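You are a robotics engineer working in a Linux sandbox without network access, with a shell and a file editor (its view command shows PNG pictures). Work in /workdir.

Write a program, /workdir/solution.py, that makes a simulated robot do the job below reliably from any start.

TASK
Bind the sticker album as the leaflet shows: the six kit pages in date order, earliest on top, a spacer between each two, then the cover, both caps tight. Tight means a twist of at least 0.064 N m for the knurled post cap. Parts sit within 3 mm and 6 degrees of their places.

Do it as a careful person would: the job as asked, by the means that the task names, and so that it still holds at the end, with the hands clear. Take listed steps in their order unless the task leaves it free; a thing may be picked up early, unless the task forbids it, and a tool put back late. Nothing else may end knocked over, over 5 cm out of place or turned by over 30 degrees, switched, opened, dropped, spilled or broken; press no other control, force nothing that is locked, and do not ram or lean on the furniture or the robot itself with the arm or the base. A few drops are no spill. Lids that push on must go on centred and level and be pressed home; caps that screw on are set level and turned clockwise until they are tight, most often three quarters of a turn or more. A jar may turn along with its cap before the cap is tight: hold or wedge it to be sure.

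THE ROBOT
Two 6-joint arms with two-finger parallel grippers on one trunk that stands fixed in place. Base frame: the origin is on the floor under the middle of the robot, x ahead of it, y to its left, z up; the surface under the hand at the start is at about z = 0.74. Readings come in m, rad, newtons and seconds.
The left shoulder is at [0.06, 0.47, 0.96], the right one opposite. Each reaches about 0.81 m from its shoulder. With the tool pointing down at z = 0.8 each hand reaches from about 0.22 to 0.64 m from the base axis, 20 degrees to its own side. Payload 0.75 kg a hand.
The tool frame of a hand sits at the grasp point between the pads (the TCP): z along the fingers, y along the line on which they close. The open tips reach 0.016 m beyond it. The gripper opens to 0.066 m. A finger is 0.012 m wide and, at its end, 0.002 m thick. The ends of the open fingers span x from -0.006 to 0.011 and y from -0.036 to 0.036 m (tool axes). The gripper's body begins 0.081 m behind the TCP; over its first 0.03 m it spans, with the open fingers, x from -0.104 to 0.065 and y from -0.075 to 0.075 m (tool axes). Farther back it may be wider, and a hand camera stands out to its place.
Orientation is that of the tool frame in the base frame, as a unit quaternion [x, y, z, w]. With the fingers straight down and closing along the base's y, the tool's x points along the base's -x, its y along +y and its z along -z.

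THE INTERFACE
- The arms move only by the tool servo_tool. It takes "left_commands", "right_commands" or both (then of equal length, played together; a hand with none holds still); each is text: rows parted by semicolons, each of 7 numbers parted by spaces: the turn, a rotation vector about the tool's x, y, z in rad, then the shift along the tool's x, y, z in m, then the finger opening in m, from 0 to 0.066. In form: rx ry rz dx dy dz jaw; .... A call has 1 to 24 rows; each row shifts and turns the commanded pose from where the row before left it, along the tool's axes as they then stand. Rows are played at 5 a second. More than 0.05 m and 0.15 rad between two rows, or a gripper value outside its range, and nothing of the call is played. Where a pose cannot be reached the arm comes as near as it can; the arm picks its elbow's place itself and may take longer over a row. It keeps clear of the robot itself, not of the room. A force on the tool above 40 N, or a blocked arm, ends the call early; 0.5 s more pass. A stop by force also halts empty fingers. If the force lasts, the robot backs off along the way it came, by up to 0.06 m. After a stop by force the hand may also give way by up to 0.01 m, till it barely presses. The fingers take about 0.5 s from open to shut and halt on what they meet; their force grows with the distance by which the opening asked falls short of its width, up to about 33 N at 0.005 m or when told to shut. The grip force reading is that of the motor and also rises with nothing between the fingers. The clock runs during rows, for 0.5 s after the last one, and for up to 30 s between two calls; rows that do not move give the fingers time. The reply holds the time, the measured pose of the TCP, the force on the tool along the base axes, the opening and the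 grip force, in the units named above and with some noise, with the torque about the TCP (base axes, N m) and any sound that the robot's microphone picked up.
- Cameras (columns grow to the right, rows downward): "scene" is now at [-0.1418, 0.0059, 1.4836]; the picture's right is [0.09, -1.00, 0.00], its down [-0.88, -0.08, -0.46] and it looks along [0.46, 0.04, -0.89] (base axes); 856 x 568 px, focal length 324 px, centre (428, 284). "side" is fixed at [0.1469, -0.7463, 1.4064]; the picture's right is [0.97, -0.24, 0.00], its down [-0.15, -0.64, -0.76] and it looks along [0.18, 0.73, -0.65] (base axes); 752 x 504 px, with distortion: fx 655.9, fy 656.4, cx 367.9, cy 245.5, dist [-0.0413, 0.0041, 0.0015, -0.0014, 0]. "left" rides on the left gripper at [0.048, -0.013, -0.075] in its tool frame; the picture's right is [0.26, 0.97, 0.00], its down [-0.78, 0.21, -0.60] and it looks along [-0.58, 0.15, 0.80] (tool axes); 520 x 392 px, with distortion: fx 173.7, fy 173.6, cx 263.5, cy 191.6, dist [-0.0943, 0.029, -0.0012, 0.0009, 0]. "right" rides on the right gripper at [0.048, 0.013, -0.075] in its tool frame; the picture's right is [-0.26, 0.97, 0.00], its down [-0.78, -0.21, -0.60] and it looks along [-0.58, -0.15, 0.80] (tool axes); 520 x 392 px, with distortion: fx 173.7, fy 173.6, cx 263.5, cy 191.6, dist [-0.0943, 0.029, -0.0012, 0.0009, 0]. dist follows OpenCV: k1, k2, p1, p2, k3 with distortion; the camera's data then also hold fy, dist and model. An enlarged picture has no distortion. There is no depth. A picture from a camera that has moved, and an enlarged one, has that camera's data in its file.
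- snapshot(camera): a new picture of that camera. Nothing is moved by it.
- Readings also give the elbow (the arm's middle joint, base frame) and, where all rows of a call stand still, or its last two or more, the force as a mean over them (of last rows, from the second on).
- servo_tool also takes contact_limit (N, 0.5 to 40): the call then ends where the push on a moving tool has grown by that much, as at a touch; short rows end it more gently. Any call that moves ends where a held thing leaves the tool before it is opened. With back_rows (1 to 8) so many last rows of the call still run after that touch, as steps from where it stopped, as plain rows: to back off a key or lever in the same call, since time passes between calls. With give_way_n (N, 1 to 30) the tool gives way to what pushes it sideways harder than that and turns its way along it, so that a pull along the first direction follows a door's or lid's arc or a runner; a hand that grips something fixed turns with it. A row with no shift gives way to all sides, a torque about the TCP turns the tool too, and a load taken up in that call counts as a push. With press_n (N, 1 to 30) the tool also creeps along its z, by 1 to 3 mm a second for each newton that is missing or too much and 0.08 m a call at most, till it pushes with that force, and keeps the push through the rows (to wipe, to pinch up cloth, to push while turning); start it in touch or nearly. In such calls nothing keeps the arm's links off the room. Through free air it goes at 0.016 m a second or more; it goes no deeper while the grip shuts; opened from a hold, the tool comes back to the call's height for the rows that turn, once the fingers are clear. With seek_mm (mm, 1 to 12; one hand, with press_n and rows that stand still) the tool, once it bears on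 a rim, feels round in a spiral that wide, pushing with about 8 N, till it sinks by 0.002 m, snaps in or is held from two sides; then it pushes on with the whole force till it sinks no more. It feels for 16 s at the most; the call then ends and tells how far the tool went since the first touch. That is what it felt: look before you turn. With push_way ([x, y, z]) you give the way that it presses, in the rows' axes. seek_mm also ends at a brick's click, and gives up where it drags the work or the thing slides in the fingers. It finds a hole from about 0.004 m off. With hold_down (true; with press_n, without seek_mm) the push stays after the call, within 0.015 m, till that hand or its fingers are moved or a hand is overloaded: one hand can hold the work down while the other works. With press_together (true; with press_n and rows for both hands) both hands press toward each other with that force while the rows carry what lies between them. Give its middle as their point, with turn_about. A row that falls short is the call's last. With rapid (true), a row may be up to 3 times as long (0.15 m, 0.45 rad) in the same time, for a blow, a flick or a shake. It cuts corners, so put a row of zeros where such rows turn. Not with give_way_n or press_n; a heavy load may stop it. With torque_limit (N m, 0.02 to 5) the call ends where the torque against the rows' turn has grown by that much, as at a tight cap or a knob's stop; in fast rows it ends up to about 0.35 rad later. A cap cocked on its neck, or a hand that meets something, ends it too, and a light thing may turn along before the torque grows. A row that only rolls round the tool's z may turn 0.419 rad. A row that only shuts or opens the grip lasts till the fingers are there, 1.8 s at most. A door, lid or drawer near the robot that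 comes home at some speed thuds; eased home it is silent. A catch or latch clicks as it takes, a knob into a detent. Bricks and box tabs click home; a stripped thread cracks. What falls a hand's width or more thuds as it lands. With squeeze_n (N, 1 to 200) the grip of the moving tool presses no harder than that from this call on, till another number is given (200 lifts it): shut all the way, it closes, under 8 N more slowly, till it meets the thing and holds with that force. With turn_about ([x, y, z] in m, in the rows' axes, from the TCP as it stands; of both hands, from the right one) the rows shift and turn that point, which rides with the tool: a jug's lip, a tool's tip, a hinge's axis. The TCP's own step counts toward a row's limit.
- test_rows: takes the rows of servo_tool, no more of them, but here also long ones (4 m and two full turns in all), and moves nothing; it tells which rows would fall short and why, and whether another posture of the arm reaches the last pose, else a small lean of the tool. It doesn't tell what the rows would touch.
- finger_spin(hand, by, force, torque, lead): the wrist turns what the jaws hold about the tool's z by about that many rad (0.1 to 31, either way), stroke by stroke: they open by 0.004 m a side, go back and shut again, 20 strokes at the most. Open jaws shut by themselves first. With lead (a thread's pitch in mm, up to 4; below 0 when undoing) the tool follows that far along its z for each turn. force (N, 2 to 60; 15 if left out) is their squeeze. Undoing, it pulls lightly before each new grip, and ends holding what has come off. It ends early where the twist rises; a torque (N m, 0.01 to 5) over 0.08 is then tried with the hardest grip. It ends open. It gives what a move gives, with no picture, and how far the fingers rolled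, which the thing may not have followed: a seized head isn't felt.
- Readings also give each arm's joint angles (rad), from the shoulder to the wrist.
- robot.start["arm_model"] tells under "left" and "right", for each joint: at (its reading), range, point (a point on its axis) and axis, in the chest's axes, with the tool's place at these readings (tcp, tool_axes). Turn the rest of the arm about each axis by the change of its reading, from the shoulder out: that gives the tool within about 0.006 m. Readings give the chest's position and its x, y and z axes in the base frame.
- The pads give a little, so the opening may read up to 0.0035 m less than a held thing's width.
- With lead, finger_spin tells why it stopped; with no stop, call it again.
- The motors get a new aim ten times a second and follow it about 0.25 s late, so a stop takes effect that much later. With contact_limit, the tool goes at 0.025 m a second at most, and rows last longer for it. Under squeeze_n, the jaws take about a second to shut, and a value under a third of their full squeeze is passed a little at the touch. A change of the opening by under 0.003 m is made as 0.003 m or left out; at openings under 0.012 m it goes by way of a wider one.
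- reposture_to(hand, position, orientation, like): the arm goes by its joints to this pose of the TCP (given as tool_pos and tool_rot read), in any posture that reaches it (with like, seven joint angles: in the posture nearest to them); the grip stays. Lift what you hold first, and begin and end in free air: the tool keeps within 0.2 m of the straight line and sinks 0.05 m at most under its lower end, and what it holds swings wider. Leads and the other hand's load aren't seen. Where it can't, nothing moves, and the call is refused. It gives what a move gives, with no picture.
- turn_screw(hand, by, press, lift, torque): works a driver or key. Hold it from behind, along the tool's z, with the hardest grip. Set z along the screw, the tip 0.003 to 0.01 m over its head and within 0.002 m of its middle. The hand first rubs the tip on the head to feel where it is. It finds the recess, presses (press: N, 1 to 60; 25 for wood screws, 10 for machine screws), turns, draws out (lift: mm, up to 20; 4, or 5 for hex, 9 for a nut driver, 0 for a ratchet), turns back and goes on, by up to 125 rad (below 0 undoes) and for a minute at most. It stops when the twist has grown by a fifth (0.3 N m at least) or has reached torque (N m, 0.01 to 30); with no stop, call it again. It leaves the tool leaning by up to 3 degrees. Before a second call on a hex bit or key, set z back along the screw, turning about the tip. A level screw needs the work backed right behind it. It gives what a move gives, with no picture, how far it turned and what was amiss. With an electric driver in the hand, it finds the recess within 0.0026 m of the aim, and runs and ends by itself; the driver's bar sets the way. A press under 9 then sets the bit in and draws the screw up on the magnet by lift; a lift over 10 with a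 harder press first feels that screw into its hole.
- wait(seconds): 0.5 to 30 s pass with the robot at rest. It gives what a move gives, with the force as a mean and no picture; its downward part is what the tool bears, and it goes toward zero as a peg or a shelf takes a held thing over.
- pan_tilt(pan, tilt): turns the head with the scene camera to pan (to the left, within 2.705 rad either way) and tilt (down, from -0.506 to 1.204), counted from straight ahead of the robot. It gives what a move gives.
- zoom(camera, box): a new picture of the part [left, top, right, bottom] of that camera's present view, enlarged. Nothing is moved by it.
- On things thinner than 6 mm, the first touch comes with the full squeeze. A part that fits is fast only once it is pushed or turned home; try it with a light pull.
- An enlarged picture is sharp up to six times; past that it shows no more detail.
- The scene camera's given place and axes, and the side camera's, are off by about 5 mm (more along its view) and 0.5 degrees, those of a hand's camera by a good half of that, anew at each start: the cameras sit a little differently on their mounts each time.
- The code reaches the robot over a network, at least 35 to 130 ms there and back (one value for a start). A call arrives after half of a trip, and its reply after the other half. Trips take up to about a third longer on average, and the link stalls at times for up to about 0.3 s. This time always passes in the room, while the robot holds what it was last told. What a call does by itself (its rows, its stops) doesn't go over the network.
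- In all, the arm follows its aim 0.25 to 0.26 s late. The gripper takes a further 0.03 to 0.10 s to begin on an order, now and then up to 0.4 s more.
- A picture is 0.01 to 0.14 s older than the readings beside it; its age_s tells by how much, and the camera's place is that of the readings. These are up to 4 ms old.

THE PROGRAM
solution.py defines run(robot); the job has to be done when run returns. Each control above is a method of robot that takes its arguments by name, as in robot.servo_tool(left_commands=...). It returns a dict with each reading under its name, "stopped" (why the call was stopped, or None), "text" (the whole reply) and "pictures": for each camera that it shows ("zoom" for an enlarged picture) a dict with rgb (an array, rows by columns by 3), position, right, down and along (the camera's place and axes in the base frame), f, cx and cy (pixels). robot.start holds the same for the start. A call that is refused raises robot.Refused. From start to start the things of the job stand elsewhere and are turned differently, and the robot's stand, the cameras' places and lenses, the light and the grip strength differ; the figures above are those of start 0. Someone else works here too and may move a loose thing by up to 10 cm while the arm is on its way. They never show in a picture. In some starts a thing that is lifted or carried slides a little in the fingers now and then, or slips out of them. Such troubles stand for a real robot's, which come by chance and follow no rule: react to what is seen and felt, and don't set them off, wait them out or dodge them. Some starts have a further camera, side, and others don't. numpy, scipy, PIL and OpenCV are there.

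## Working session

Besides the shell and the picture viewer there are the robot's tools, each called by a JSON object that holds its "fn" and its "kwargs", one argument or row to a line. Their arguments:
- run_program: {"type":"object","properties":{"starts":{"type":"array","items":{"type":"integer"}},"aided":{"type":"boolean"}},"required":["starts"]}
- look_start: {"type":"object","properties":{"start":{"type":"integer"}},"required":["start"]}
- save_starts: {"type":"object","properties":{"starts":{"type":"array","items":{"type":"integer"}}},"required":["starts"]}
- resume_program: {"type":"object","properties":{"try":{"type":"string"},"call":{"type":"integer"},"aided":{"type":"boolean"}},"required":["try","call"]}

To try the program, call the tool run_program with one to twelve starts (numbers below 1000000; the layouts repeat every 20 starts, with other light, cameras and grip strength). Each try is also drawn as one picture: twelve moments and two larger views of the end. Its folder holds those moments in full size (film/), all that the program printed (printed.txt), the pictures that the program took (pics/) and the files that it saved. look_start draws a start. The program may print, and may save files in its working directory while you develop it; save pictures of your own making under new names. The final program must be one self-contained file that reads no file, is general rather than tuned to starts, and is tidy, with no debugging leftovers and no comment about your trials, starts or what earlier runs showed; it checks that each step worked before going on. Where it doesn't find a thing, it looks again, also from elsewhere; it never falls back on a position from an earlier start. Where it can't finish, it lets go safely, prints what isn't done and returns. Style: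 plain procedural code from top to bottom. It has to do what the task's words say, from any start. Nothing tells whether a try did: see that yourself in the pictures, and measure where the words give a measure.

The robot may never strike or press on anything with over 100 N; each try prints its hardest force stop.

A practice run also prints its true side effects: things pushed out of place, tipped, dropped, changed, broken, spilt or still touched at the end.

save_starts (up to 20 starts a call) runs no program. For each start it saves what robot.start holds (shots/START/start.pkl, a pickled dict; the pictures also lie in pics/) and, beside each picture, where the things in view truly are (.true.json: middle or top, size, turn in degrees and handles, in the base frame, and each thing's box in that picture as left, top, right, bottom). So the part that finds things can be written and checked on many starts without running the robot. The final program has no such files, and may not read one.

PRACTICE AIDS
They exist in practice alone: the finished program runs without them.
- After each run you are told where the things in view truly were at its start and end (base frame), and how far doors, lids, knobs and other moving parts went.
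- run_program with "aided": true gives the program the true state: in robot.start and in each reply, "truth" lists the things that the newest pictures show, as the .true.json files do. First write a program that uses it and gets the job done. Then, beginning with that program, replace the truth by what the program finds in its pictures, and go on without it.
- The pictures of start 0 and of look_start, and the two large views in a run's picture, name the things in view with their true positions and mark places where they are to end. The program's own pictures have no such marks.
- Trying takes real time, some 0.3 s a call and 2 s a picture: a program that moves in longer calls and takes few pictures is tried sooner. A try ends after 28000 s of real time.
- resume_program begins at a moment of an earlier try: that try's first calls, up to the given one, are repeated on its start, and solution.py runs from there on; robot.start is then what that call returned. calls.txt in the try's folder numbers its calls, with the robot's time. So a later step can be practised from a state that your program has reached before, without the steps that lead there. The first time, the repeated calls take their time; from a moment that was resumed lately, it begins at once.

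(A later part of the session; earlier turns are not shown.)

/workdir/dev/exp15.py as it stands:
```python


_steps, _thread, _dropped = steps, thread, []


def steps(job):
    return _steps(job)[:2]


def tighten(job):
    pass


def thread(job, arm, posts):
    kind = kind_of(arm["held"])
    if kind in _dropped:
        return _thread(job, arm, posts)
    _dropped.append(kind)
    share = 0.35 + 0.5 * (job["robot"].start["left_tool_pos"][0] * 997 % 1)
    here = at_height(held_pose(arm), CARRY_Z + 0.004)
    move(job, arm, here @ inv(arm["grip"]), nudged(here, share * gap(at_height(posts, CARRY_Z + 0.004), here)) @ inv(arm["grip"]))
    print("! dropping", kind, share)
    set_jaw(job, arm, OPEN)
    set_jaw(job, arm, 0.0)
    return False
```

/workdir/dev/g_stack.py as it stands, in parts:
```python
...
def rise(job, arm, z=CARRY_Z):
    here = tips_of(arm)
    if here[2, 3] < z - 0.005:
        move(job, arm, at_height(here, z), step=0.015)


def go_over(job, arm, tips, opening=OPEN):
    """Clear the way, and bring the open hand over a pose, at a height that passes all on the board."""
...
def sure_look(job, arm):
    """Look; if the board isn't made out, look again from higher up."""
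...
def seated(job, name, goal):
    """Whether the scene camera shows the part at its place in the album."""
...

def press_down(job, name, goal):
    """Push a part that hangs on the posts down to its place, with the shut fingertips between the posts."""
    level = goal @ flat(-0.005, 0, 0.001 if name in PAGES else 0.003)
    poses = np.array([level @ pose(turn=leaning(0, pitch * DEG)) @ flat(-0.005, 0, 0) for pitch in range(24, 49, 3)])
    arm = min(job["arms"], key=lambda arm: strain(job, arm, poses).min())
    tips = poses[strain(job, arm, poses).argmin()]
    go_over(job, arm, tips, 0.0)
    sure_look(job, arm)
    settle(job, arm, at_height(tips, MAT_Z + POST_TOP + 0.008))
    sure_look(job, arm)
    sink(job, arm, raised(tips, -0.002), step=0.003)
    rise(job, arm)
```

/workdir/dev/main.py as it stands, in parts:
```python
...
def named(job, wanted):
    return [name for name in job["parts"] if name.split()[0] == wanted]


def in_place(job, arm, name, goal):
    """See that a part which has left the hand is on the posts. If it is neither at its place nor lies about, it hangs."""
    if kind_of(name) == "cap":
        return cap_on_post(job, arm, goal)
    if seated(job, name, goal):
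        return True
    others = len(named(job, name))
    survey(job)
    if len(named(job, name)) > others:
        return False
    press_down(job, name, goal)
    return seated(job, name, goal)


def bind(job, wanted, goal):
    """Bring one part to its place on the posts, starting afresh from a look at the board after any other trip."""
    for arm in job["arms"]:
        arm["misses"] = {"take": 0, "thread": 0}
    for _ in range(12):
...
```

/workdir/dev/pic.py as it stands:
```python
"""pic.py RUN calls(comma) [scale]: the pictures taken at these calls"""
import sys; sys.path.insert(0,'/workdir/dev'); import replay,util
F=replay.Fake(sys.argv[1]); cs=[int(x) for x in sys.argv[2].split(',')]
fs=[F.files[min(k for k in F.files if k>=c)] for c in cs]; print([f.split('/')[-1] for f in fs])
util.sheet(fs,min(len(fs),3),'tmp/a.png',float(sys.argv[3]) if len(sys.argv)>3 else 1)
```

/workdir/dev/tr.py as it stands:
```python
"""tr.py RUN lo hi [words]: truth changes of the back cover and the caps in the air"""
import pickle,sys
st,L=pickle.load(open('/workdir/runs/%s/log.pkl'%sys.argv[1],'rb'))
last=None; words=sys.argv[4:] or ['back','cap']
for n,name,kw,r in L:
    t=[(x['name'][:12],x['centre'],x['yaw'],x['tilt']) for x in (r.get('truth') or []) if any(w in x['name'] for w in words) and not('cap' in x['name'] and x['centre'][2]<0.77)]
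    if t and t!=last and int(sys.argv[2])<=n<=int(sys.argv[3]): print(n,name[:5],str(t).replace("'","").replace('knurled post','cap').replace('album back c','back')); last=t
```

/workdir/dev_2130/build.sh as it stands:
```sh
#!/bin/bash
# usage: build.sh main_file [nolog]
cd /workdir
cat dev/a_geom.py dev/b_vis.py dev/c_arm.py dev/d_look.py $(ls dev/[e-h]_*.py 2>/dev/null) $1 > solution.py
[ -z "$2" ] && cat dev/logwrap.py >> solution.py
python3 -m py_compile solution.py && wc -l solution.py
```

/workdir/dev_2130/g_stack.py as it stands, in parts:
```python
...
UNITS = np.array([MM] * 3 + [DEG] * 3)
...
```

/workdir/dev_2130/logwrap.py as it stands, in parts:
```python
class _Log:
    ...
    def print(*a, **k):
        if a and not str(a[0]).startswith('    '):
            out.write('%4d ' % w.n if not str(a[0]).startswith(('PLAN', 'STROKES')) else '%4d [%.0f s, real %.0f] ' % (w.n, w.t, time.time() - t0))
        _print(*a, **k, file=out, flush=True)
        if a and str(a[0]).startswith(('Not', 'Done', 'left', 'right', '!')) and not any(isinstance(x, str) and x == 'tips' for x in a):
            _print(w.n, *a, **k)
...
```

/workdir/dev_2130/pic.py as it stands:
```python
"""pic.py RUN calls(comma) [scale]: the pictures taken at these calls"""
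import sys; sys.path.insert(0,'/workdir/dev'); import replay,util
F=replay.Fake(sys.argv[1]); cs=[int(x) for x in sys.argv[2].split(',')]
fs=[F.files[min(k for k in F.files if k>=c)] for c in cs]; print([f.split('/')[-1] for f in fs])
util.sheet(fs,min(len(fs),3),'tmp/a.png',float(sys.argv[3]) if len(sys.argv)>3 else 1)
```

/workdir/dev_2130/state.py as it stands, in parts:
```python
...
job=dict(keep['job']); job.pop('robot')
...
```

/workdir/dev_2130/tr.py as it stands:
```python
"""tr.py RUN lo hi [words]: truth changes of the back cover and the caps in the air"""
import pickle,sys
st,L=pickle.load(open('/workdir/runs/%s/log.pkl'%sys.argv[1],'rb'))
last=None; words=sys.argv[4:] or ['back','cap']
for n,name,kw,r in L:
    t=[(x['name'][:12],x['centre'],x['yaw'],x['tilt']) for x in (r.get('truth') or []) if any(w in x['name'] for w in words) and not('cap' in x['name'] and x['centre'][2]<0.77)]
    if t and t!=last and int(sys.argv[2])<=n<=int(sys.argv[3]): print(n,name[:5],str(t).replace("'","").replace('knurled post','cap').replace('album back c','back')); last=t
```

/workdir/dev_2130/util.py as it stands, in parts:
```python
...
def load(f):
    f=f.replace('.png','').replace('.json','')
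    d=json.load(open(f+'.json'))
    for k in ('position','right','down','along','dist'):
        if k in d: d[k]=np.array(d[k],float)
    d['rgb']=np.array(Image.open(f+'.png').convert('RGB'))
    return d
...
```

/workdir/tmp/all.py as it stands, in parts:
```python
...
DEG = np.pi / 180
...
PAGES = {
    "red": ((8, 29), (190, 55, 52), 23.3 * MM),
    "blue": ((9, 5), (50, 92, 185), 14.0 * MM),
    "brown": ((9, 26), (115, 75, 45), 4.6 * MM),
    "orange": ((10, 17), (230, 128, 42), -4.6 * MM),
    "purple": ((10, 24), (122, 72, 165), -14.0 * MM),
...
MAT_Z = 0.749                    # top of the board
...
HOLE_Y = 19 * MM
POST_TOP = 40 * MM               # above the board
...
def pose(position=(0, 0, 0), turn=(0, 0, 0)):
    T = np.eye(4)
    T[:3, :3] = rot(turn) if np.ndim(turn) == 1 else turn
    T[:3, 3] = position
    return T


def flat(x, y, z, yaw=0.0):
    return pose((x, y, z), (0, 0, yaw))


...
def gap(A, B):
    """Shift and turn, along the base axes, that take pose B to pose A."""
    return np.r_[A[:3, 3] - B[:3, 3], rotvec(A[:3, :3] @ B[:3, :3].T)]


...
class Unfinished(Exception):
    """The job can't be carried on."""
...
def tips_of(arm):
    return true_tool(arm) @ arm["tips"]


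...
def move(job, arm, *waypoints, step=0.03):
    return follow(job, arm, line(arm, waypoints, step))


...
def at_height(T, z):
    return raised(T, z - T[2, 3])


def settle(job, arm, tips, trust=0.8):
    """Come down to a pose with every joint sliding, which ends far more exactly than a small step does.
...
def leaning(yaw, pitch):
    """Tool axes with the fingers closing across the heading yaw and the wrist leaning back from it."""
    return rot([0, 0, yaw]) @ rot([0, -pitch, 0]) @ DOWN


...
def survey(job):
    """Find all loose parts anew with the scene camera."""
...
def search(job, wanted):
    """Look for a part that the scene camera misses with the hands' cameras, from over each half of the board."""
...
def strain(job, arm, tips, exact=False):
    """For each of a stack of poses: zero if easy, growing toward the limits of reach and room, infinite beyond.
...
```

```bash
cd /workdir; python3 dev/sum.py 032_start0 032_start4 032_start5 032_start3 | cut -c1-330
```

```text
== 032_start0

 16 [14/ 42] green left cost 17.2 x -70 pitch 0 (([-0.15, 0.15, 0. ]), 90) : o
 43 [60/ 116] green right cost 2.2 x -70 pitch 0 -> 90 -0 d 558 : o !!   54 ! dropping page 0.45654999999999857 0.00 [ 0. 0. -0. 0. -0. 0.]
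 63 [97/ 202] green right cost 4.2 x -70 pitch 9 -> 49 -0 d 540 : o l T 0.98 [ 0. -0.3 -0.1 0.3 0.1 -0.1]
 91 [151/ 278] spacer 2 right cost 1.8 x 0 pitch 15 -> -0 -0 d 574 : o !!  104 ! dropping spacer 0.45654999999999857 0.22 [ 0. 0.1 -0.1 -0.6 0. 0.1]
 113 [176/ 356] spacer 0 right cost 4.7 x 0 pitch 18 -> 2 -0 d 565 : o l l l T T 0.82 [ 0. -0.5 -0.7 -0.6 0.2 -0.6] !!  156 Done: the album is bound. !! END sim 240 real 481
== 032_start4

 16 [13/ 43] green left cost 14.6 x -115 pitch 33 -> 0 0 d 582 : o o !!   32 ! dropping page 0.37899999999999634 0.00 [ 0. -0. -0. 0. 0. -0.]
 41 [54/ 124] green left cost 13.8 x -115 pitch 39 -> 1 0 d 578 : o l l l l l l T 1.00 [ 0. 0.4 -0.2 0.1 -0.1 0.3]
 83 [123/ 229] spacer 3 right cost 2.5 x 0 pitch 15 -> 0 0 d 575 : o o !!  101 ! dropping spacer 0.37899999999999634 0.21 [ 0. 0.9 1.1 2.2 0.1 -1.1]
 110 [154/ 322] spacer 0 right cost 5.0 x 0 pitch 21 -> -0 0 d 568 : o l l T 0.85 [ 0. -0.1 -0.1 -0.4 -0. -0.7] !!  148 Done: the album is bound. !! END sim 213 real 436
== 032_start5

 16 [13/ 42] green left cost 12.9 x -115 pitch 30 -> 0 0 d 583 : o o !!   33 ! dropping page 0.5236000000000217 0.00 [ 0. -0. 0. 0. 0. 0.]
 42 [55/ 133] green right cost 48.3 x -115 pitch 33 -> 0 0 d 472 : o o l l l l l T 0.98 [ 0. -0.3 0.5 0.3 0.1 0.2]
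 89 [135/ 256] spacer 3 right cost 2.2 x 0 pitch 15 -> 0 0 d 576 : o o !!  107 ! dropping spacer 0.5236000000000217 0.41 [ 0. -0.3 -2.5 -0. -0.1 0.1]
 116 [164/ 343] spacer 0 right cost 4.7 x 0 pitch 18 -> 0 0 d 566 : o
 131 [202/ 400] spacer 0 right cost 4.7 x 0 pitch 18 -> -2 0 d 566 : o l l l l T 0.92 [ 0. 0.3 -0.2 -0.3 -0.3 -0. ] !!  175 Done: the album is bound. !! END sim 256 real 521
== 032_start3

 18 [15/ 44] green left cost 0.3 x -70 pitch 12 -> 0 0 d 564 : o !!   30 ! dropping page 0.48505000000000675 0.00 [ 0. 0. -0. 0. 0. 0.]
 39 [52/ 121] green left cost 44.4 x -70 pitch 12 -> -0 0 d 561 : o o l l T T 1.00 [ 0. -0.2 -0.5 0.1 0. 0.5]
 76 [117/ 222] spacer 2 left cost 5.3 x 0 pitch 24 -> -0 0 d 575 : o o !!   94 ! dropping spacer 0.48505000000000675 0.21 [ 0. -0.2 -1.3 -0.8 0.1 0.3]
 103 [149/ 314] spacer 4 left cost 5.9 x 0 pitch 27 -> 0 0 d 569 : o l l l T 0.35 [ 0. -0.3 -3.6 -0.8 -0. -0.1] 0.14 [ 0. 0.4 -3. 0.5 -0.1 -0.6]
 158 [239/ 494] spacer 1 left cost 15.6 x -3 pitch 21 -> 0 0 d 581 : o o l l l T 0.80 [0. 0.2 2.8 0.4 0.2 0.3] 0.90 [ 0. 0.2 2.7 0.5 -0. 0.8]
 217 [325/ 702] spacer 1 left cost 17.2 x 0 pitch 0 (([-0.1 , 0.12, 0.01]), 0) : o o
 252 [371/ 799] spacer 0 left cost 9.7 x 0 pitch 24 -> -0 0 d 576 : o o l T 0.88 [-0. 0.4 5.3 0.4 -0.6 0.6] 0.33 [ 0. 0.4 -1. -0.1 -0.1 0.3]
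 304 [450/ 959] spacer 1 right cost 17.5 x 0 pitch 9 (([-0.06, -0.12, 0. ]), 0) : o
 334 [495/ 1050] spacer 0 left cost 6.1 x 0 pitch 27 -> -0 0 d 569 : o o l l T 0.28 [ 0. 0.2 -1. -0.2 -0. 0. ] 0.28 [ 0. 0.2 -1. -0. -0.1 0.1]
 389 [575/ 1228] spacer 0 right cost 17.6 x 0 pitch 9 (([-0.04, -0.13, 0. ]), 0) : o
 419 [618/ 1326] spacer 0 left cost 6.0 x 0 pitch 27 -> -0 0 d 569 : o l l l T 0.35 [ 0. 0.2 -2.2 -0.3 4.4 -0.4] 0.33 [ 0. -0. -3.1 -1.2 5.2 0.1] !!  510 Not done: the spacer could not be put on the posts !! END sim 814 real 1799
```

```bash
cd /workdir && grep -E "SEATED|parts" runs/032_start3/debug.txt | head -9 | sed -e 's/cover.*\]; spacer 0/spacer 0/; s/; \(orange\|red\|blue\|brown\|purple\|cap .\) \[[^;]*//g' | tr -s ' ' | cut -c1-420; python3 dev/tr.py 032_start3 90 215 spacer | tail -1 | cut -c1-400; python3 dev/pic.py 032_start3 $(grep SEATED runs/032_start3/debug.txt | awk '{print $1}' | sed -n 3,5p | tr '\n' ',' | sed 's/,$//') 0.75
```

```text
 18 parts spacer 0 [-100. -210. 8.] [-0. -0. 0.]; spacer 1 [-100. 210. 8.] [ 0. -0. 0.]; spacer 2 [-100. 300. 8.] [ 0. -0. 0.]; spacer 3 [-100. 120. 8.] [ -0. -0. 180.]; spacer 4 [-100. -300. 8.] [-0. -0. -0.]; green [129. 220. 8.] [-0. 0. -0.]
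 35 SEATED green 0.00 [ 0. 0. -0. 0. 0. 0.]
 37 parts spacer 0 [-100. -210. 8.] [-0. -0. -0.]; spacer 1 [-100. 210. 8.] [ 0. 0. -180.]; spacer 2 [-100. 120. 8.] [ 0. -0. -0.]; spacer 3 [-100. 300. 8.] [ 0. -0. 0.]; spacer 4 [-100. -300. 8.] [-0. -0. -0.]; green [132. 92. 9.] [-0. -0. -0.]
 39 parts spacer 0 [-100. -210. 8.] [-0. -0. -0.]; spacer 1 [-100. 210. 8.] [ 0. 0. -180.]; spacer 2 [-100. 120. 8.] [ 0. -0. -0.]; spacer 3 [-100. 300. 8.] [ 0. -0. 0.]; spacer 4 [-100. -300. 8.] [-0. -0. -0.]; green [132. 92. 9.] [-0. -0. -0.]
 76 SEATED green 1.00 [ 0. -0.2 -0.5 0.1 0. 0.5]
 99 SEATED spacer 0.21 [ 0. -0.2 -1.3 -0.8 0.1 0.3]
 101 parts spacer 0 [-100. -210. 8.] [-0. -0. -0.]; spacer 1 [-100. 210. 8.] [ 0. 0. -180.]; spacer 2 [-100. 300. 8.] [ 0. -0. 0.]; spacer 3 [-100. -300. 8.] [-0. -0. -0.]; spacer 4 [ 9. 43. 14.] [ 1. 1. -180.]
 103 parts spacer 0 [-100. -210. 8.] [-0. -0. 0.]; spacer 1 [-100. 210. 8.] [ 0. 0. -180.]; spacer 2 [-100. 300. 8.] [ 0. -0. 0.]; spacer 3 [-100. -300. 8.] [-0. -0. -0.]; spacer 4 [ 9. 43. 14.] [ 1. 1. -180.]
 144 SEATED spacer 0.35 [ 0. -0.3 -3.6 -0.8 -0. -0.1]
213 servo [(spacer strip, [0.29, 0.38, 0.758], -90.0, 0), (spacer strip, [0.519, 0.036, 0.758], -90.0, 0), (spacer strip, [0.519, 0.037, 0.755], -90.0, 0), (spacer strip, [0.29, -0.13, 0.758], -90.0, 0), (spacer strip, [0.29, -0.22, 0.758], -90.0, 0)]
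['118_zoom.png', '168_zoom.png', '183_zoom.png']
```

View /workdir/tmp/a.png

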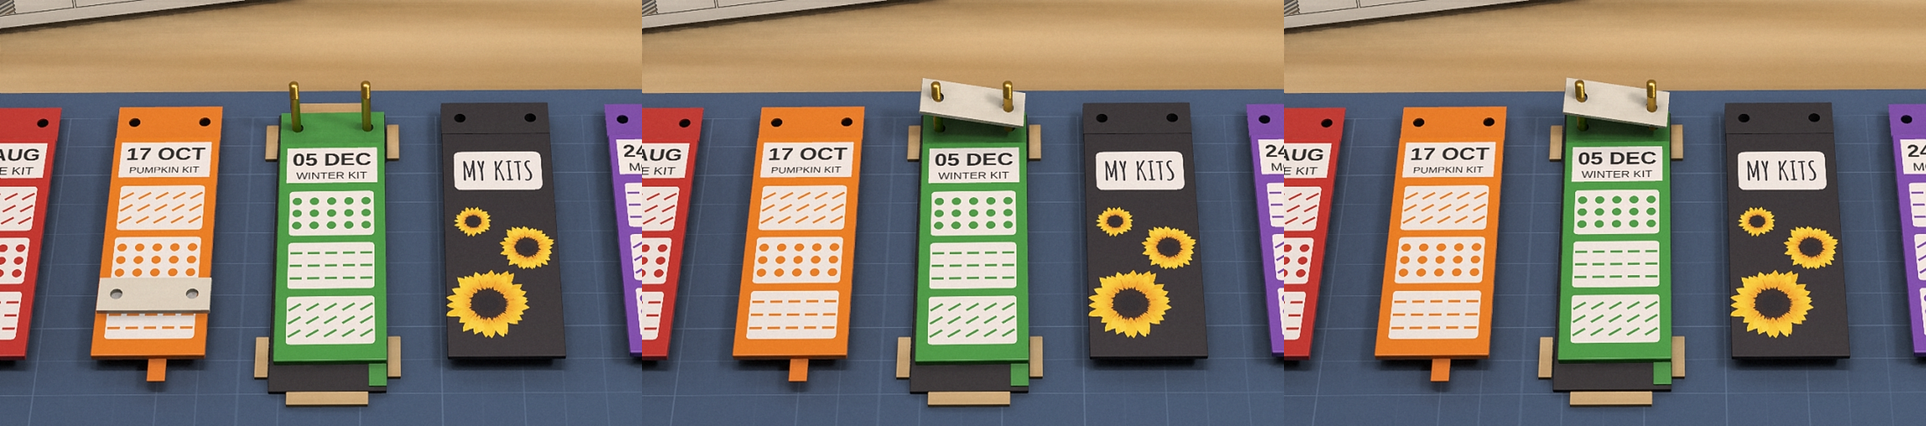

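```bash
cd /workdir && awk '$1>=128 && $1<=157' runs/032_start3/debug.txt | grep -v "parts\|score" | tr -s ' ' | cut -c1-170; python3 - <<'E'
import pickle
st,L=pickle.load(open('/workdir/runs/032_start3/log.pkl','rb'))
for n,name,kw,r in L[134:212]:
    t=[(x['centre'],x['yaw'],x['tilt']) for x in (r.get('truth') or []) if 'spacer' in x['name'] and x['centre'][0]>0.5 and abs(x['centre'][1]-0.036)<0.02]
    if name not in('snapshot','zoom') and (n<158 or n>190): print(n,name[:6],r.get('left_tool_pos'),r.get('left_contact_force'),r.get('left_gripper_width'),t)
E
```

```text
 129 lined False [-0.2 0.1 0.2 0.1 0.4 -0.1]
 130 look left 0.66 False ((0, 0), [(42, 41), (29, 23)]) moved [ 0. -0.2 -0.1 0. 0.2 0. ] sd [0.11 0.08 0.1 0.06 0.12 0.04]
 131 grip 0.96 [-0. 0. 0. -0.1 -0. -0.1]
 131 lined True [-0.6 0.4 0.3 0.1 0.5 -0.2]
 134 lined False [-0.1 0. -0.1 -0.2 -0.1 0. ]
 135 look left 0.66 False ((0, 0), [(42, 41), (29, 23)]) moved [ 0. 0. -0. 0. 0.2 -0. ] sd [0.11 0.08 0.1 0.06 0.12 0.04]
 136 grip 0.96 [ 0. -0. -0. -0. 0. -0.]
 136 lined True [-0.3 0.2 -0.3 -0.1 0. -0.1]
 139 look left 0.64 False ((0, 0), [(42, 41), (30, 23)]) moved [ 0.2 0. -0.2 0. 0.2 0. ] sd [0.09 0.07 0.09 0.05 0.11 0.04]
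 140 grip 0.76 [ 0. -0. -0. 0.1 -0.1 0.1]
 140 TAP spacer 4 0 0.0045 [-0.4 0.6 35. 0.1 0.1 0.1] [-0.7 0.8 34.8 0.3 -0. 0.2] [0.3 1.6 0.8]
 144 SEATED spacer 0.35 [ 0. -0.3 -3.6 -0.8 -0. -0.1]
 148 look left 0.62 False ((0, 0), [(41, 37), (23, 18)]) moved [-0.3 0.2 0.1 -0. -0. -0. ] sd [0.23 0.12 0.16 0.07 0.17 0.05]
 152 look left 0.66 False ((0, 0), [(40, 36), (23, 19)]) moved [ 0.1 -0.1 0.3 -0. -0.1 -0. ] sd [0.12 0.09 0.1 0.06 0.14 0.05]
 153 sunk [ 1.3 -4.3 16.1 -0.2 -1. -0. ] extra 0.0 [-9.6 8.7 15.6]
 156 SEATED spacer 0.14 [ 0. 0.4 -3. 0.5 -0.1 -0.6]
137 repost [0.5127, 0.0331, 0.8048] [-0.5, -1.1, 1.5] 0.0555 [([0.518, 0.037, 0.787], -90.0, 0)]
138 wait [0.5129, 0.0329, 0.8039] [0.3, 1.6, 0.8] 0.0555 [([0.518, 0.037, 0.786], -90.0, 0)]
141 servo_ [0.5124, 0.0329, 0.8022] [-3.2, 3.0, 1.3] 0.066 [([0.519, 0.036, 0.773], -90.0, 19)]
142 servo_ [0.5117, 0.0325, 0.8261] [0.3, 0.2, -2.7] 0.066 [([0.519, 0.036, 0.773], -90.0, 19)]
143 servo_ [0.2715, 0.5089, 0.9958] [2.5, 0.2, 0.1] 0.066 [([0.519, 0.036, 0.773], -90.0, 19)]
147 servo_ [0.5101, 0.0324, 0.8444] [-2.9, 4.3, 0.6] 0.0 [([0.519, 0.036, 0.773], -90.0, 19)]
149 servo_ [0.5142, 0.0323, 0.8356] [-4.0, 5.1, 1.0] 0.0 [([0.519, 0.036, 0.773], -90.0, 19)]
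150 repost [0.5113, 0.0313, 0.8146] [1.2, -1.0, 1.1] 0.0 [([0.519, 0.036, 0.773], -90.0, 19)]
151 wait [0.5113, 0.0313, 0.814] [1.2, 0.5, 0.8] 0.0 [([0.519, 0.036, 0.773], -90.0, 19)]
153 servo_ [0.5117, 0.027, 0.7894] [-9.6, 8.7, 15.6] 0.0 [([0.52, 0.035, 0.772], -90.0, 27)]
154 servo_ [0.5108, 0.0266, 0.8257] [-0.4, -0.8, -1.5] 0.0 [([0.519, 0.036, 0.772], -91.0, 22)]
155 servo_ [0.2718, 0.5095, 0.9948] [-0.2, -0.2, -3.2] 0.0 [([0.519, 0.036, 0.772], -91.0, 22)]
191 repost [0.5125, 0.033, 0.8075] [0.9, -1.3, 1.8] 0.0555 [([0.519, 0.036, 0.794], -90.0, 0), ([0.519, 0.036, 0.772], -91.0, 21)]
192 wait [0.5124, 0.0329, 0.8064] [0.3, -1.3, 1.1] 0.0555 [([0.519, 0.036, 0.793], -90.0, 0), ([0.519, 0.036, 0.772], -91.0, 21)]
195 repost [0.5119, 0.0335, 0.799] [1.7, -2.5, 1.0] 0.0555 [([0.518, 0.036, 0.786], -90.0, 0), ([0.519, 0.036, 0.772], -91.0, 21)]
196 wait [0.5116, 0.0337, 0.7976] [-2.4, 3.3, 0.3] 0.0555 [([0.518, 0.037, 0.785], -90.0, 0), ([0.519, 0.036, 0.772], -91.0, 20)]
199 servo_ [0.5113, 0.0337, 0.7983] [-3.5, 3.9, 0.5] 0.0655 [([0.519, 0.036, 0.758], -90.0, 0), ([0.519, 0.037, 0.755], -90.0, 0)]
200 servo_ [0.5104, 0.0328, 0.8244] [-0.8, -0.3, -2.0] 0.0655 [([0.519, 0.036, 0.758], -90.0, 0), ([0.519, 0.037, 0.755], -90.0, 0)]
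201 servo_ [0.2711, 0.5076, 0.9915] [3.3, 0.4, 0.7] 0.0655 [([0.519, 0.036, 0.758], -90.0, 0), ([0.519, 0.037, 0.755], -90.0, 0)]
205 servo_ [0.5105, 0.0317, 0.8438] [-3.1, 4.8, 0.2] 0.0 [([0.519, 0.036, 0.758], -90.0, 0), ([0.519, 0.037, 0.755], -90.0, 0)]
207 servo_ [0.516, 0.0314, 0.8371] [-0.6, 1.3, 1.2] 0.0 [([0.519, 0.036, 0.758], -90.0, 0), ([0.519, 0.037, 0.755], -90.0, 0)]
208 repost [0.511, 0.0313, 0.8145] [1.1, -0.8, 1.4] 0.0 [([0.519, 0.036, 0.758], -90.0, 0), ([0.519, 0.037, 0.755], -90.0, 0)]
209 wait [0.5107, 0.0313, 0.814] [1.0, -0.7, 1.3] 0.0 [([0.519, 0.036, 0.758], -90.0, 0), ([0.519, 0.037, 0.755], -90.0, 0)]
211 servo_ [0.5111, 0.0311, 0.7781] [-3.9, 4.3, 5.8] 0.0 [([0.52, 0.036, 0.757], -90.0, 0), ([0.519, 0.036, 0.754], -90.0, 0)]
212 servo_ [0.5127, 0.0293, 0.778] [-1.5, 1.2, 7.2] 0.0 [([0.52, 0.036, 0.757], -90.0, 0), ([0.519, 0.036, 0.754], -90.0, 0)]
```

```bash
cd /workdir; cat dev/state.py; python3 - <<'E'
def sub(f,a,b):
    t=open(f).read(); assert a in t,(f,a); open(f,'w').write(t.replace(a,b))
t=open('dev/g_stack.py').read(); i=t.index('def press_down')
open('dev/g_stack.py','w').write(t[:i]+'''def press_down(job, name, goal):
    """Push a part that hangs on the posts down. The fingertips pass outside the posts and so meet its higher end first."""
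    level = goal @ flat(-0.003, 0, 0.001 if name in PAGES else 0.003)
    poses = np.array([level @ pose(turn=leaning(0, pitch * DEG)) @ flat(-0.005, 0, 0) for pitch in range(12, 49, 3)])
    arm = min(job["arms"], key=lambda arm: strain(job, arm, poses, True).min())
    tips = poses[strain(job, arm, poses, True).argmin()]
    go_over(job, arm, tips, 2 * HOLE_Y + 0.010)
    for clearance in (0.014, 0.007):
        sure_look(job, arm)
        settle(job, arm, at_height(tips, MAT_Z + POST_TOP + clearance))
    sure_look(job, arm)
    for z in np.linspace(MAT_Z + POST_TOP - 0.004, tips[2, 3] - 0.003, 5):
        if move(job, arm, at_height(tips, z), step=0.003) or arm["force"][2] > 10:
            break
        print("  pressed", (gap(tips_of(arm), tips) / UNITS).round(1), arm["force"])  #dbg
    rise(job, arm)
''')
sub('dev/main.py','''    if seated(job, name, goal):
        return True
    others = len(named(job, name))
    survey(job)
    if len(named(job, name)) > others:
        return False
    press_down(job, name, goal)
    return seated(job, name, goal)
''','''    others = len(named(job, name))
    for attempt in range(5):
        if seated(job, name, goal):
            return True
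        survey(job)
        if attempt == 2:
            search(job, name)
        if len(named(job, name)) > others:
            return False
        press_down(job, name, goal)
    raise Unfinished("the %s is not at its place on the posts and does not lie about either" % name)
''')
E
```

```text
"""state.py RUN [call]: replay a run with its own code, write the job as it was when call+1 was asked for to tmp/state_RUN.py"""
import sys,pickle,base64,zlib,io,contextlib; sys.path.insert(0,'/workdir/dev'); import replay
run=sys.argv[1]; last=int(sys.argv[2]) if len(sys.argv)>2 else 10**9
G=replay.load_code(f'runs/{run}/solution.py'); F=replay.Fake(run); F.L=[e for e in F.L if e[0]<=last]
keep={}
park=G['park']
def p(job,arm): keep['job']=job; return park(job,arm)
G['park']=p; G['print']=lambda *a,**k:None
send=G['send']
def s(job,arm,aims,**o):
    if F.i>=len(F.L): raise replay.End()
    return send(job,arm,aims,**o)
G['send']=s
try: G['run'](F)
except replay.End: pass
job=dict(keep['job']); job.pop('robot')
import numpy as np
job['wide']={k:{**v,'rgb':np.zeros(v['rgb'].shape,np.uint8)} for k,v in job['wide'].items()}
print(F.i,len(F.L),list(job['parts']),list(job['bound']))
open(f'tmp/state_{run}.py','w').write('\n\ndef saved_job(robot):\n    import pickle, base64, zlib\n    return {**pickle.loads(zlib.decompress(base64.b64decode(%r))), "robot": robot}\n'%base64.b64encode(zlib.compress(pickle.dumps(job))))
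```

```bash
cd /workdir; ls dev tmp | head -100; cat dev/build.sh; wc -l dev/*.py
```

```text
dev:
a_geom.py
an1.py
an10.py
an11.py
an12.py
an13.py
an14.py
an15.py
an16.py
an17.py
an18.py
an19.py
an2.py
an20.py
an3.py
an4.py
an5.py
an6.py
an7.py
an8.py
an9.py
b_vis.py
build.sh
c_arm.py
cap_plan_test.py
capyaw.py
cmp_fits.py
collect_fits.py
d_look.py
dbg.py
e_hand.py
exp1.py
exp10.py
exp11.py
exp12.py
exp13.py
exp14.py
exp15.py
exp2.py
exp3.py
exp4.py
exp5.py
exp6.py
exp7.py
exp8.py
exp9.py
f_plan.py
fit0.py
g_stack.py
h_caps.py
kin.py
logwrap.py
main.py
moved.py
o1.py
o2.py
pic.py
plan_test.py
relook.py
replay.py
resurvey.py
state.py
sum.py
sum2.py
tr.py
util.py

tmp:
005_start0.pkl
005_start5.pkl
a.png
all.png
all.py
b.png
c.png
caps.pkl
fits_022_start6.pkl
fits_026_start14.pkl
fits_026_start18.pkl
m.py
o.txt
p1.txt
p2.txt
s.py
scenecam.pkl
short.py
state_014_start3.py
state_014_start6.py
states_009_start1.pkl
states_011_start0.pkl
t1.py
#!/bin/bash
# usage: build.sh main_file [nolog]
cd /workdir
cat dev/a_geom.py dev/b_vis.py dev/c_arm.py dev/d_look.py dev/[e-h]_*.py $1 > tmp/all.py
if [ -z "$2" ]; then cat tmp/all.py dev/dbg.py dev/logwrap.py > solution.py; else grep -v '#dbg$' tmp/all.py > solution.py; fi
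python3 -m py_compile solution.py && wc -l solution.py
    97 dev/a_geom.py
    16 dev/an1.py
    16 dev/an10.py
    18 dev/an11.py
     9 dev/an12.py
    20 dev/an13.py
    27 dev/an14.py
    17 dev/an15.py
    15 dev/an16.py
    15 dev/an17.py
    13 dev/an18.py
    26 dev/an19.py
    58 dev/an2.py
    22 dev/an20.py
    27 dev/an3.py
    41 dev/an4.py
    26 dev/an5.py
    12 dev/an6.py
    22 dev/an7.py
    31 dev/an8.py
    14 dev/an9.py
   250 dev/b_vis.py
   224 dev/c_arm.py
    15 dev/cap_plan_test.py
    16 dev/capyaw.py
    17 dev/cmp_fits.py
    15 dev/collect_fits.py
   242 dev/d_look.py
     8 dev/dbg.py
   136 dev/e_hand.py
    33 dev/exp1.py
    69 dev/exp10.py
    72 dev/exp11.py
    70 dev/exp12.py
    50 dev/exp13.py
    19 dev/exp14.py
    25 dev/exp15.py
    30 dev/exp2.py
    27 dev/exp3.py
    16 dev/exp4.py
    88 dev/exp5.py
    38 dev/exp6.py
    37 dev/exp7.py
    48 dev/exp8.py
    50 dev/exp9.py
   127 dev/f_plan.py
    56 dev/fit0.py
   289 dev/g_stack.py
   155 dev/h_caps.py
    25 dev/kin.py
    44 dev/logwrap.py
    77 dev/main.py
    14 dev/moved.py
    15 dev/o1.py
    35 dev/o2.py
     5 dev/pic.py
    23 dev/plan_test.py
    18 dev/relook.py
    55 dev/replay.py
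    18 dev/resurvey.py
    20 dev/state.py
    20 dev/sum.py
    15 dev/sum2.py
     7 dev/tr.py
    41 dev/util.py
  3196 total
```

```bash
cd /workdir; cat dev/main.py; cat dev/g_stack.py
```

```text
# ---------------------------------------------------------------- the job

def steps(job):
    """(part, place) in order: the pages from the latest to the earliest, a spacer between each two, cover and caps."""
    levels = []
    for number, name in enumerate(sorted(PAGES, key=lambda name: PAGES[name][0], reverse=True)):
        levels += [(name, 3 + 4 * number), ("spacer", 4 + 4 * number)]
    levels[-1] = ("cover", 3 + 4 * len(PAGES))
    return ([(name, raised(job["back"], level * MM)) for name, level in levels]
            + [("cap", job["back"] @ flat(0, y, CAP_SEAT)) for y in (HOLE_Y, -HOLE_Y)])


def named(job, wanted):
    return [name for name in job["parts"] if name.split()[0] == wanted]


def in_place(job, arm, name, goal):
    """See that a part which has left the hand is on the posts. If it is neither at its place nor lies about, it hangs."""
    if kind_of(name) == "cap":
        return cap_on_post(job, arm, goal)
    others = len(named(job, name))
    for attempt in range(5):
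        if seated(job, name, goal):
            return True
        survey(job)
        if attempt == 2:
            search(job, name)
        if len(named(job, name)) > others:
            return False
        press_down(job, name, goal)
    raise Unfinished("the %s is not at its place on the posts and does not lie about either" % name)


def bind(job, wanted, goal):
    """Bring one part to its place on the posts, starting afresh from a look at the board after any other trip."""
    for arm in job["arms"]:
        arm["misses"] = {"take": 0, "thread": 0}
    for _ in range(12):
        try:
            if not named(job, wanted):
                search(job, wanted)
            arm = named(job, wanted) and carry(job, named(job, wanted), goal)
            if arm and in_place(job, arm, wanted, goal):
                job["bound"][wanted if wanted in (*PAGES, "cover") else "%s bound %d" % (wanted, len(job["bound"]))] = goal
                return
        except (Setback, job["robot"].Refused) as trouble:
            print("Trying again:", trouble)
            clear_hands(job)
        survey(job)
    raise Unfinished("the %s could not be put on the posts" % wanted)


def tighten(job):
    """Screw both caps down. The album hides the mat from the hands' cameras here, so they steer by the cover's label too."""
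    job["marks"].append(moved_edges(job["bound"]["cover"], EDGES["cover"]))
    for _, seat in steps(job)[-2:]:
        screw_down(job, seat)


def run(robot):
    job = {"robot": robot, "arms": [make_arm(robot.start, name) for name in ("left", "right")],
           "bound": {}, "parts": {}, "risers": [], "wide": {}}
    try:
        for arm in job["arms"]:
            park(job, arm)
            find_fingertips(job, arm)
        views = find_board(job)
        job["parts"] = find_parts(job, views, job["scene"])
        for name, goal in steps(job):
            bind(job, name, goal)
        tighten(job)
        print("Done: the album is bound.")
    except (Unfinished, Setback, robot.Refused) as trouble:
        print("Not done:", trouble)
    clear_hands(job)

# ---------------------------------------------------------------- pages, spacers and cover

SQUEEZE = 14
CARRY_Z = MAT_Z + POST_TOP + 0.022
TIP_CORNERS = np.array([[-0.005, 0, 0], [0.005, 0, 0]])
CLOSE_BOX = {"spacer": (-16, 16, -36, 36), "cover": (-65, 12, -34, 34), "cap": (-16, 16, -16, 16)}


def lowest_tip(tips):
    return apply(tips, TIP_CORNERS)[:, 2].min()


def held_pose(arm):
    return tips_of(arm) @ arm["grip"]


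def rise(job, arm, z=CARRY_Z):
    here = tips_of(arm)
    if here[2, 3] < z - 0.005:
        move(job, arm, at_height(here, z), step=0.015)


def go_over(job, arm, tips, opening=OPEN):
    """Clear the way, and bring the open hand over a pose, at a height that passes all on the board."""
    for other in job["arms"]:
        if other is not arm:
            park(job, other)
    rise(job, arm)
    arm["jaw"] = opening
    move(job, arm, at_height(tips, CARRY_Z + (0.015 if arm["known"] else 0.035)))


def sure_look(job, arm):
    """Look; if the board isn't made out, look again from higher up."""
    for _ in range(3):
        if look(job, arm):
            return
        move(job, arm, raised(tips_of(arm), 0.02))
    raise Setback("the %s hand's camera does not find the board" % arm["name"])


def close_views(job, arm, name, T):
    """The last picture of the hand's camera and, for a part with little on it to see, an enlarged one."""
    views = [job["wide"][arm["name"]]]
    if name not in PAGES:
        box = CLOSE_BOX[kind_of(name)]
        points = np.vstack([corners(box, z) for z in (0, OUTLINE[kind_of(name)][4])]) * MM
        views.append(zoom(job, arm["name"], apply(inv(camera_of(arm)) @ T, points)))
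    return views


def find_lying(job, arm, name, T, spread):
    """The pose of a part that should lie about at T, seen with the hand's camera, or None."""
    sure_look(job, arm)
    U, share = fit_near(close_views(job, arm, name, T), camera_of(arm), name, T, spread, (inv(T) @ tips_of(arm))[0, 3] * (name in PAGES))
    print("  lying", name, "%.2f" % share, (gap(U, T) / UNITS).round(1))  #dbg
    return U if share > 0.6 else None


def check_grip(job, arm):
    """Look, and see how the held part sits in the fingers. Gives how it has shifted, or None if it isn't seen there."""
    look(job, arm)
    name, T = arm["held"], held_pose(arm)
    U, share = fit_near(close_views(job, arm, name, T), camera_of(arm), name, T,
                        (0.004, 0.0003, 0.002, *((0.5 * DEG, DEG) if kind_of(name) == "cap" else (2 * DEG, 6 * DEG)), 0.7 * DEG), inv(arm["grip"])[0, 3])
    print("  grip %.2f" % share, (gap(U, T) / UNITS).round(1))  #dbg
    if share < 0.55:
        return None
    arm["grip"] = inv(tips_of(arm)) @ U
    return gap(U, T)


def let_go(job, arm):
    arm["held"] = None
    set_jaw(job, arm, min(arm["width"] + 0.014, OPEN))
    rise(job, arm)


def clear_hands(job):
    for arm in job["arms"]:
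        if arm["held"] or not arm["parked"]:
            let_go(job, arm)
        park(job, arm)


def sink(job, arm, tips, step=0.004, slack=0.001):
    """Go down to a pose, and on for as long as friction keeps the hand above it."""
    stop = move(job, arm, tips, step=step)
    extra = 0.0
    for _ in range(3):
        short = tips_of(arm)[2, 3] - tips[2, 3]
        if stop or short < slack or arm["force"][2] > 7:
            break
        extra += short
        stop = move(job, arm, raised(tips, -extra), step=0.01)
    print("  sunk", (gap(tips_of(arm), tips) / UNITS).round(1), "extra %.1f" % (extra / MM), arm["force"])  #dbg
    return stop


def grip_pose(job, name, T, grip):
    """The fingertips' pose on a lying part: a little below its underside, or else on what lies under it."""
    tips = T @ grip
    floor = min(floor_under(job, name, T, grip[None])[0], tips[2, 3] + 0.001)
    return tips if kind_of(name) == "cap" else raised(tips, max(tips[2, 3] - 0.004, floor + 0.0003) - lowest_tip(tips))


def take(job, arm, name, T, grip):
    """Pick a part up by its side edges. False if it wasn't there or didn't come up."""
    width = 2 * OUTLINE[kind_of(name)][3] * MM
    go_over(job, arm, T @ grip, min(width + 0.016, OPEN))
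    sure_look(job, arm)
    for attempt in range(5):
        tips = T @ grip
        stop = settle(job, arm, raised(tips, tips[2, 3] + (0.013 if attempt == 0 else 0.009) - lowest_tip(tips)))
        T = None if stop else find_lying(job, arm, name, T, (0.004, 0.004, 0.003, 2 * DEG, 2 * DEG, 3 * DEG))
        if T is None:
            break
        if tilt_of(T) < 3 * DEG:
            T = flat(*T[:2, 3], apply(T, (grip[0, 3], 0, 0))[2], yaw_of(T))
        miss = gap(tips_of(arm), T @ grip)
        print("  over", (miss / UNITS).round(1))  #dbg
        if np.linalg.norm(miss[:2]) < 0.002 and abs(miss[5]) < 1.5 * DEG:
            break
    else:
        T = None
    if T is None:
        rise(job, arm)
        return False
    tips = grip_pose(job, name, T, grip)
    sink(job, arm, tips)
    set_jaw(job, arm, 0.0, squeeze_n=200 if kind_of(name) == "cap" else SQUEEZE)
    print("  width %.1f" % (arm["width"] / MM))  #dbg
    if abs(arm["width"] - width + 0.001) > 0.003:
        let_go(job, arm)
        return False
    seen = inv(tips_of(arm)) @ T
    arm["held"], arm["grip"] = name, pose(seen[:3, 3] * (1, 0, 1), (0, rotvec(seen[:3, :3] @ DOWN)[1], 0)) @ pose(turn=DOWN)
    del job["parts"][name]
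    if move(job, arm, raised(tips_of(arm), 0.016), step=0.008) or check_grip(job, arm) is None:
        sink(job, arm, raised(tips, 0.002))
        let_go(job, arm)
        return False
    return True


def lowest_point(name):
    return -0.003 if name == "cover" else 0.0


def hover(name):
    """How high a part is lined up over the posts. A cap needs more room: the thread holds it from the first touch."""
    return POST_TOP - lowest_point(name) + (0.0055 if kind_of(name) == "cap" else 0.003)


def lost(arm):
    return arm["width"] < 2 * OUTLINE[kind_of(arm["held"])][3] * MM - 0.006


def bring(job, arm, T, trust):
    """Settle the held part at a pose. False if the hand was stopped, or would have no room as the part sits in the fingers."""
    tips = T @ inv(arm["grip"])
    return strain(job, arm, tips[None])[0] < np.inf and not settle(job, arm, tips, trust)


def line_up(job, arm, posts):
    """Bring the held part's holes to just over the posts."""
    over = raised(posts, hover(arm["held"]))
    for attempt in range(12):
        if not bring(job, arm, over, max(1 / (attempt + 2), 0.25)):
            return False
        for looked in (False, True):
            miss = gap(held_pose(arm), over)
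            error = np.hypot(abs(miss[0]) + HOLE_Y * abs(miss[5]), miss[1])
            print("  lined", looked, (miss / UNITS).round(1))  #dbg
            if error > 0.0005 + 0.0001 * attempt or abs(miss[2]) > 0.0017 + 0.0001 * attempt or abs(miss[4]) > 3 * DEG:
                break
            if looked:
                return True
            if check_grip(job, arm) is None:
                return False
    return False


def lower(job, arm, T):
    """Bring the held part a few millimetres down toward T with no joint turning back, which friction would make inexact."""
    here, way = held_pose(arm), np.where(arm["way"] < 0, -1, 1)
    tool, J = forward(arm, arm["q"])
    J[:3] += np.cross(J[3:].T, here[:3, 3] - tool[:3, 3]).T
    weight = np.array([1, 1, 0.5, 0.02, 0.02, 0.03])
    step = way * nnls(np.vstack([weight[:, None] * J * way, 0.01 * np.eye(6)]), np.r_[weight * gap(T, here), np.zeros(6)])[0]
    step_to(job, arm, arm["q"] + step)


def thread(job, arm, posts):
    """Bring the held part's holes down over the posts, tapping anew while a rim rests on a post's tip."""
    low, is_cap = lowest_point(arm["held"]), kind_of(arm["held"]) == "cap"
    over = at_height(posts, CARRY_Z + 0.004)
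    if move(job, arm, at_height(held_pose(arm), over[2, 3]) @ inv(arm["grip"]), over @ inv(arm["grip"])):
        return False
    if check_grip(job, arm) is None:
        return False
    for tap in range(8):
        if not bring(job, arm, raised(posts, hover(arm["held"]) + 0.007), 0.8 if tap == 0 else 0.3):
            return False
        if (tap == 0 and check_grip(job, arm) is None) or not line_up(job, arm, posts):
            return False
        grip = arm["grip"]
        for depth, enough in ((0.0055, 0.002), (0.010, 0.0015)) if is_cap else ((0.0045, 0.0035), (0.0065, 0.0025)):
            lower(job, arm, raised(posts, POST_TOP - depth - low) @ inv(grip) @ arm["grip"])
            hand = gap(held_pose(arm), posts)  #dbg
            shift = None if lost(arm) else check_grip(job, arm)
            if shift is None:
                return False
            short = held_pose(arm)[2, 3] + low - posts[2, 3] - POST_TOP
            print("TAP", arm["held"], tap, depth, (hand / UNITS).round(1), (gap(held_pose(arm), posts) / UNITS).round(1), arm["force"])  #dbg
            if short < -enough:
                return True
            if not is_cap and abs(shift[4]) > 1.5 * DEG and short > -0.0015:
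                break
    return False


def set_down(job, arm, place, grip):
    """Lower the held part onto a place. One that has swung far in the fingers is left to flatten as it lands."""
    def target():
        tips = place @ inv(arm["grip"])
        if strain(job, arm, tips[None])[0] == np.inf:
            tips = place @ grip
        return raised(tips, max(MAT_Z + 0.0015 - lowest_tip(tips), 0.001))

    rise(job, arm)
    move(job, arm, at_height(target(), CARRY_Z))
    for clearance in (0.012, 0.006):
        if lost(arm):
            return
        check_grip(job, arm)
        settle(job, arm, raised(target(), clearance))
    sink(job, arm, target(), slack=0.0015)


def carry(job, names, goal):
    """Make one trip with one of these parts. Gives the arm if the part may now be on the posts."""
    name, arm, T, grip, target, direct = plan_carry(job, names, goal)
    try:
        if not take(job, arm, name, T, grip):
            return None
    except Setback:
        arm["misses"]["take"] += 1
        raise
    try:
        threaded = direct and thread(job, arm, at_height(target, MAT_Z))
    except Setback:
        threaded = False
    arm["misses"]["thread"] += direct and not threaded
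    gone = threaded or lost(arm)
    if not gone:
        set_down(job, arm, T if direct else target, grip)
    let_go(job, arm)
    return arm if gone else None


def seated(job, name, goal):
    """Whether the scene camera shows the part at its place in the album."""
    for arm in job["arms"]:
        park(job, arm)
    view = zoom(job, "scene", apply(inv(job["scene"]) @ job["back"], corners((-0.19, 0.08, -0.06, 0.06), 0.01)))
    T, _, share = fit_flat_part([view], job["scene"], kind_of(name), goal, [0.0007, 0.002, 0.003, 0.03, 0.02, 0.03])
    miss = gap(over_posts(job, job["scene"], T), inv(job["back"]) @ goal)
    print("SEATED", name, "%.2f" % share, (miss / UNITS).round(1))  #dbg
    return share > 0.5 and abs(miss[1]) < 0.0025 and abs(miss[2]) < 0.002 and abs(miss[5]) < 4 * DEG


def press_down(job, name, goal):
    """Push a part that hangs on the posts down. The fingertips pass outside the posts and so meet its higher end first."""
    level = goal @ flat(-0.003, 0, 0.001 if name in PAGES else 0.003)
    poses = np.array([level @ pose(turn=leaning(0, pitch * DEG)) @ flat(-0.005, 0, 0) for pitch in range(12, 49, 3)])
    arm = min(job["arms"], key=lambda arm: strain(job, arm, poses, True).min())
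    tips = poses[strain(job, arm, poses, True).argmin()]
    go_over(job, arm, tips, 2 * HOLE_Y + 0.010)
    for clearance in (0.014, 0.007):
        sure_look(job, arm)
        settle(job, arm, at_height(tips, MAT_Z + POST_TOP + clearance))
    sure_look(job, arm)
    for z in np.linspace(MAT_Z + POST_TOP - 0.004, tips[2, 3] - 0.003, 5):
        if move(job, arm, at_height(tips, z), step=0.003) or arm["force"][2] > 10:
            break
        print("  pressed", (gap(tips_of(arm), tips) / UNITS).round(1), arm["force"])  #dbg
    rise(job, arm)
```

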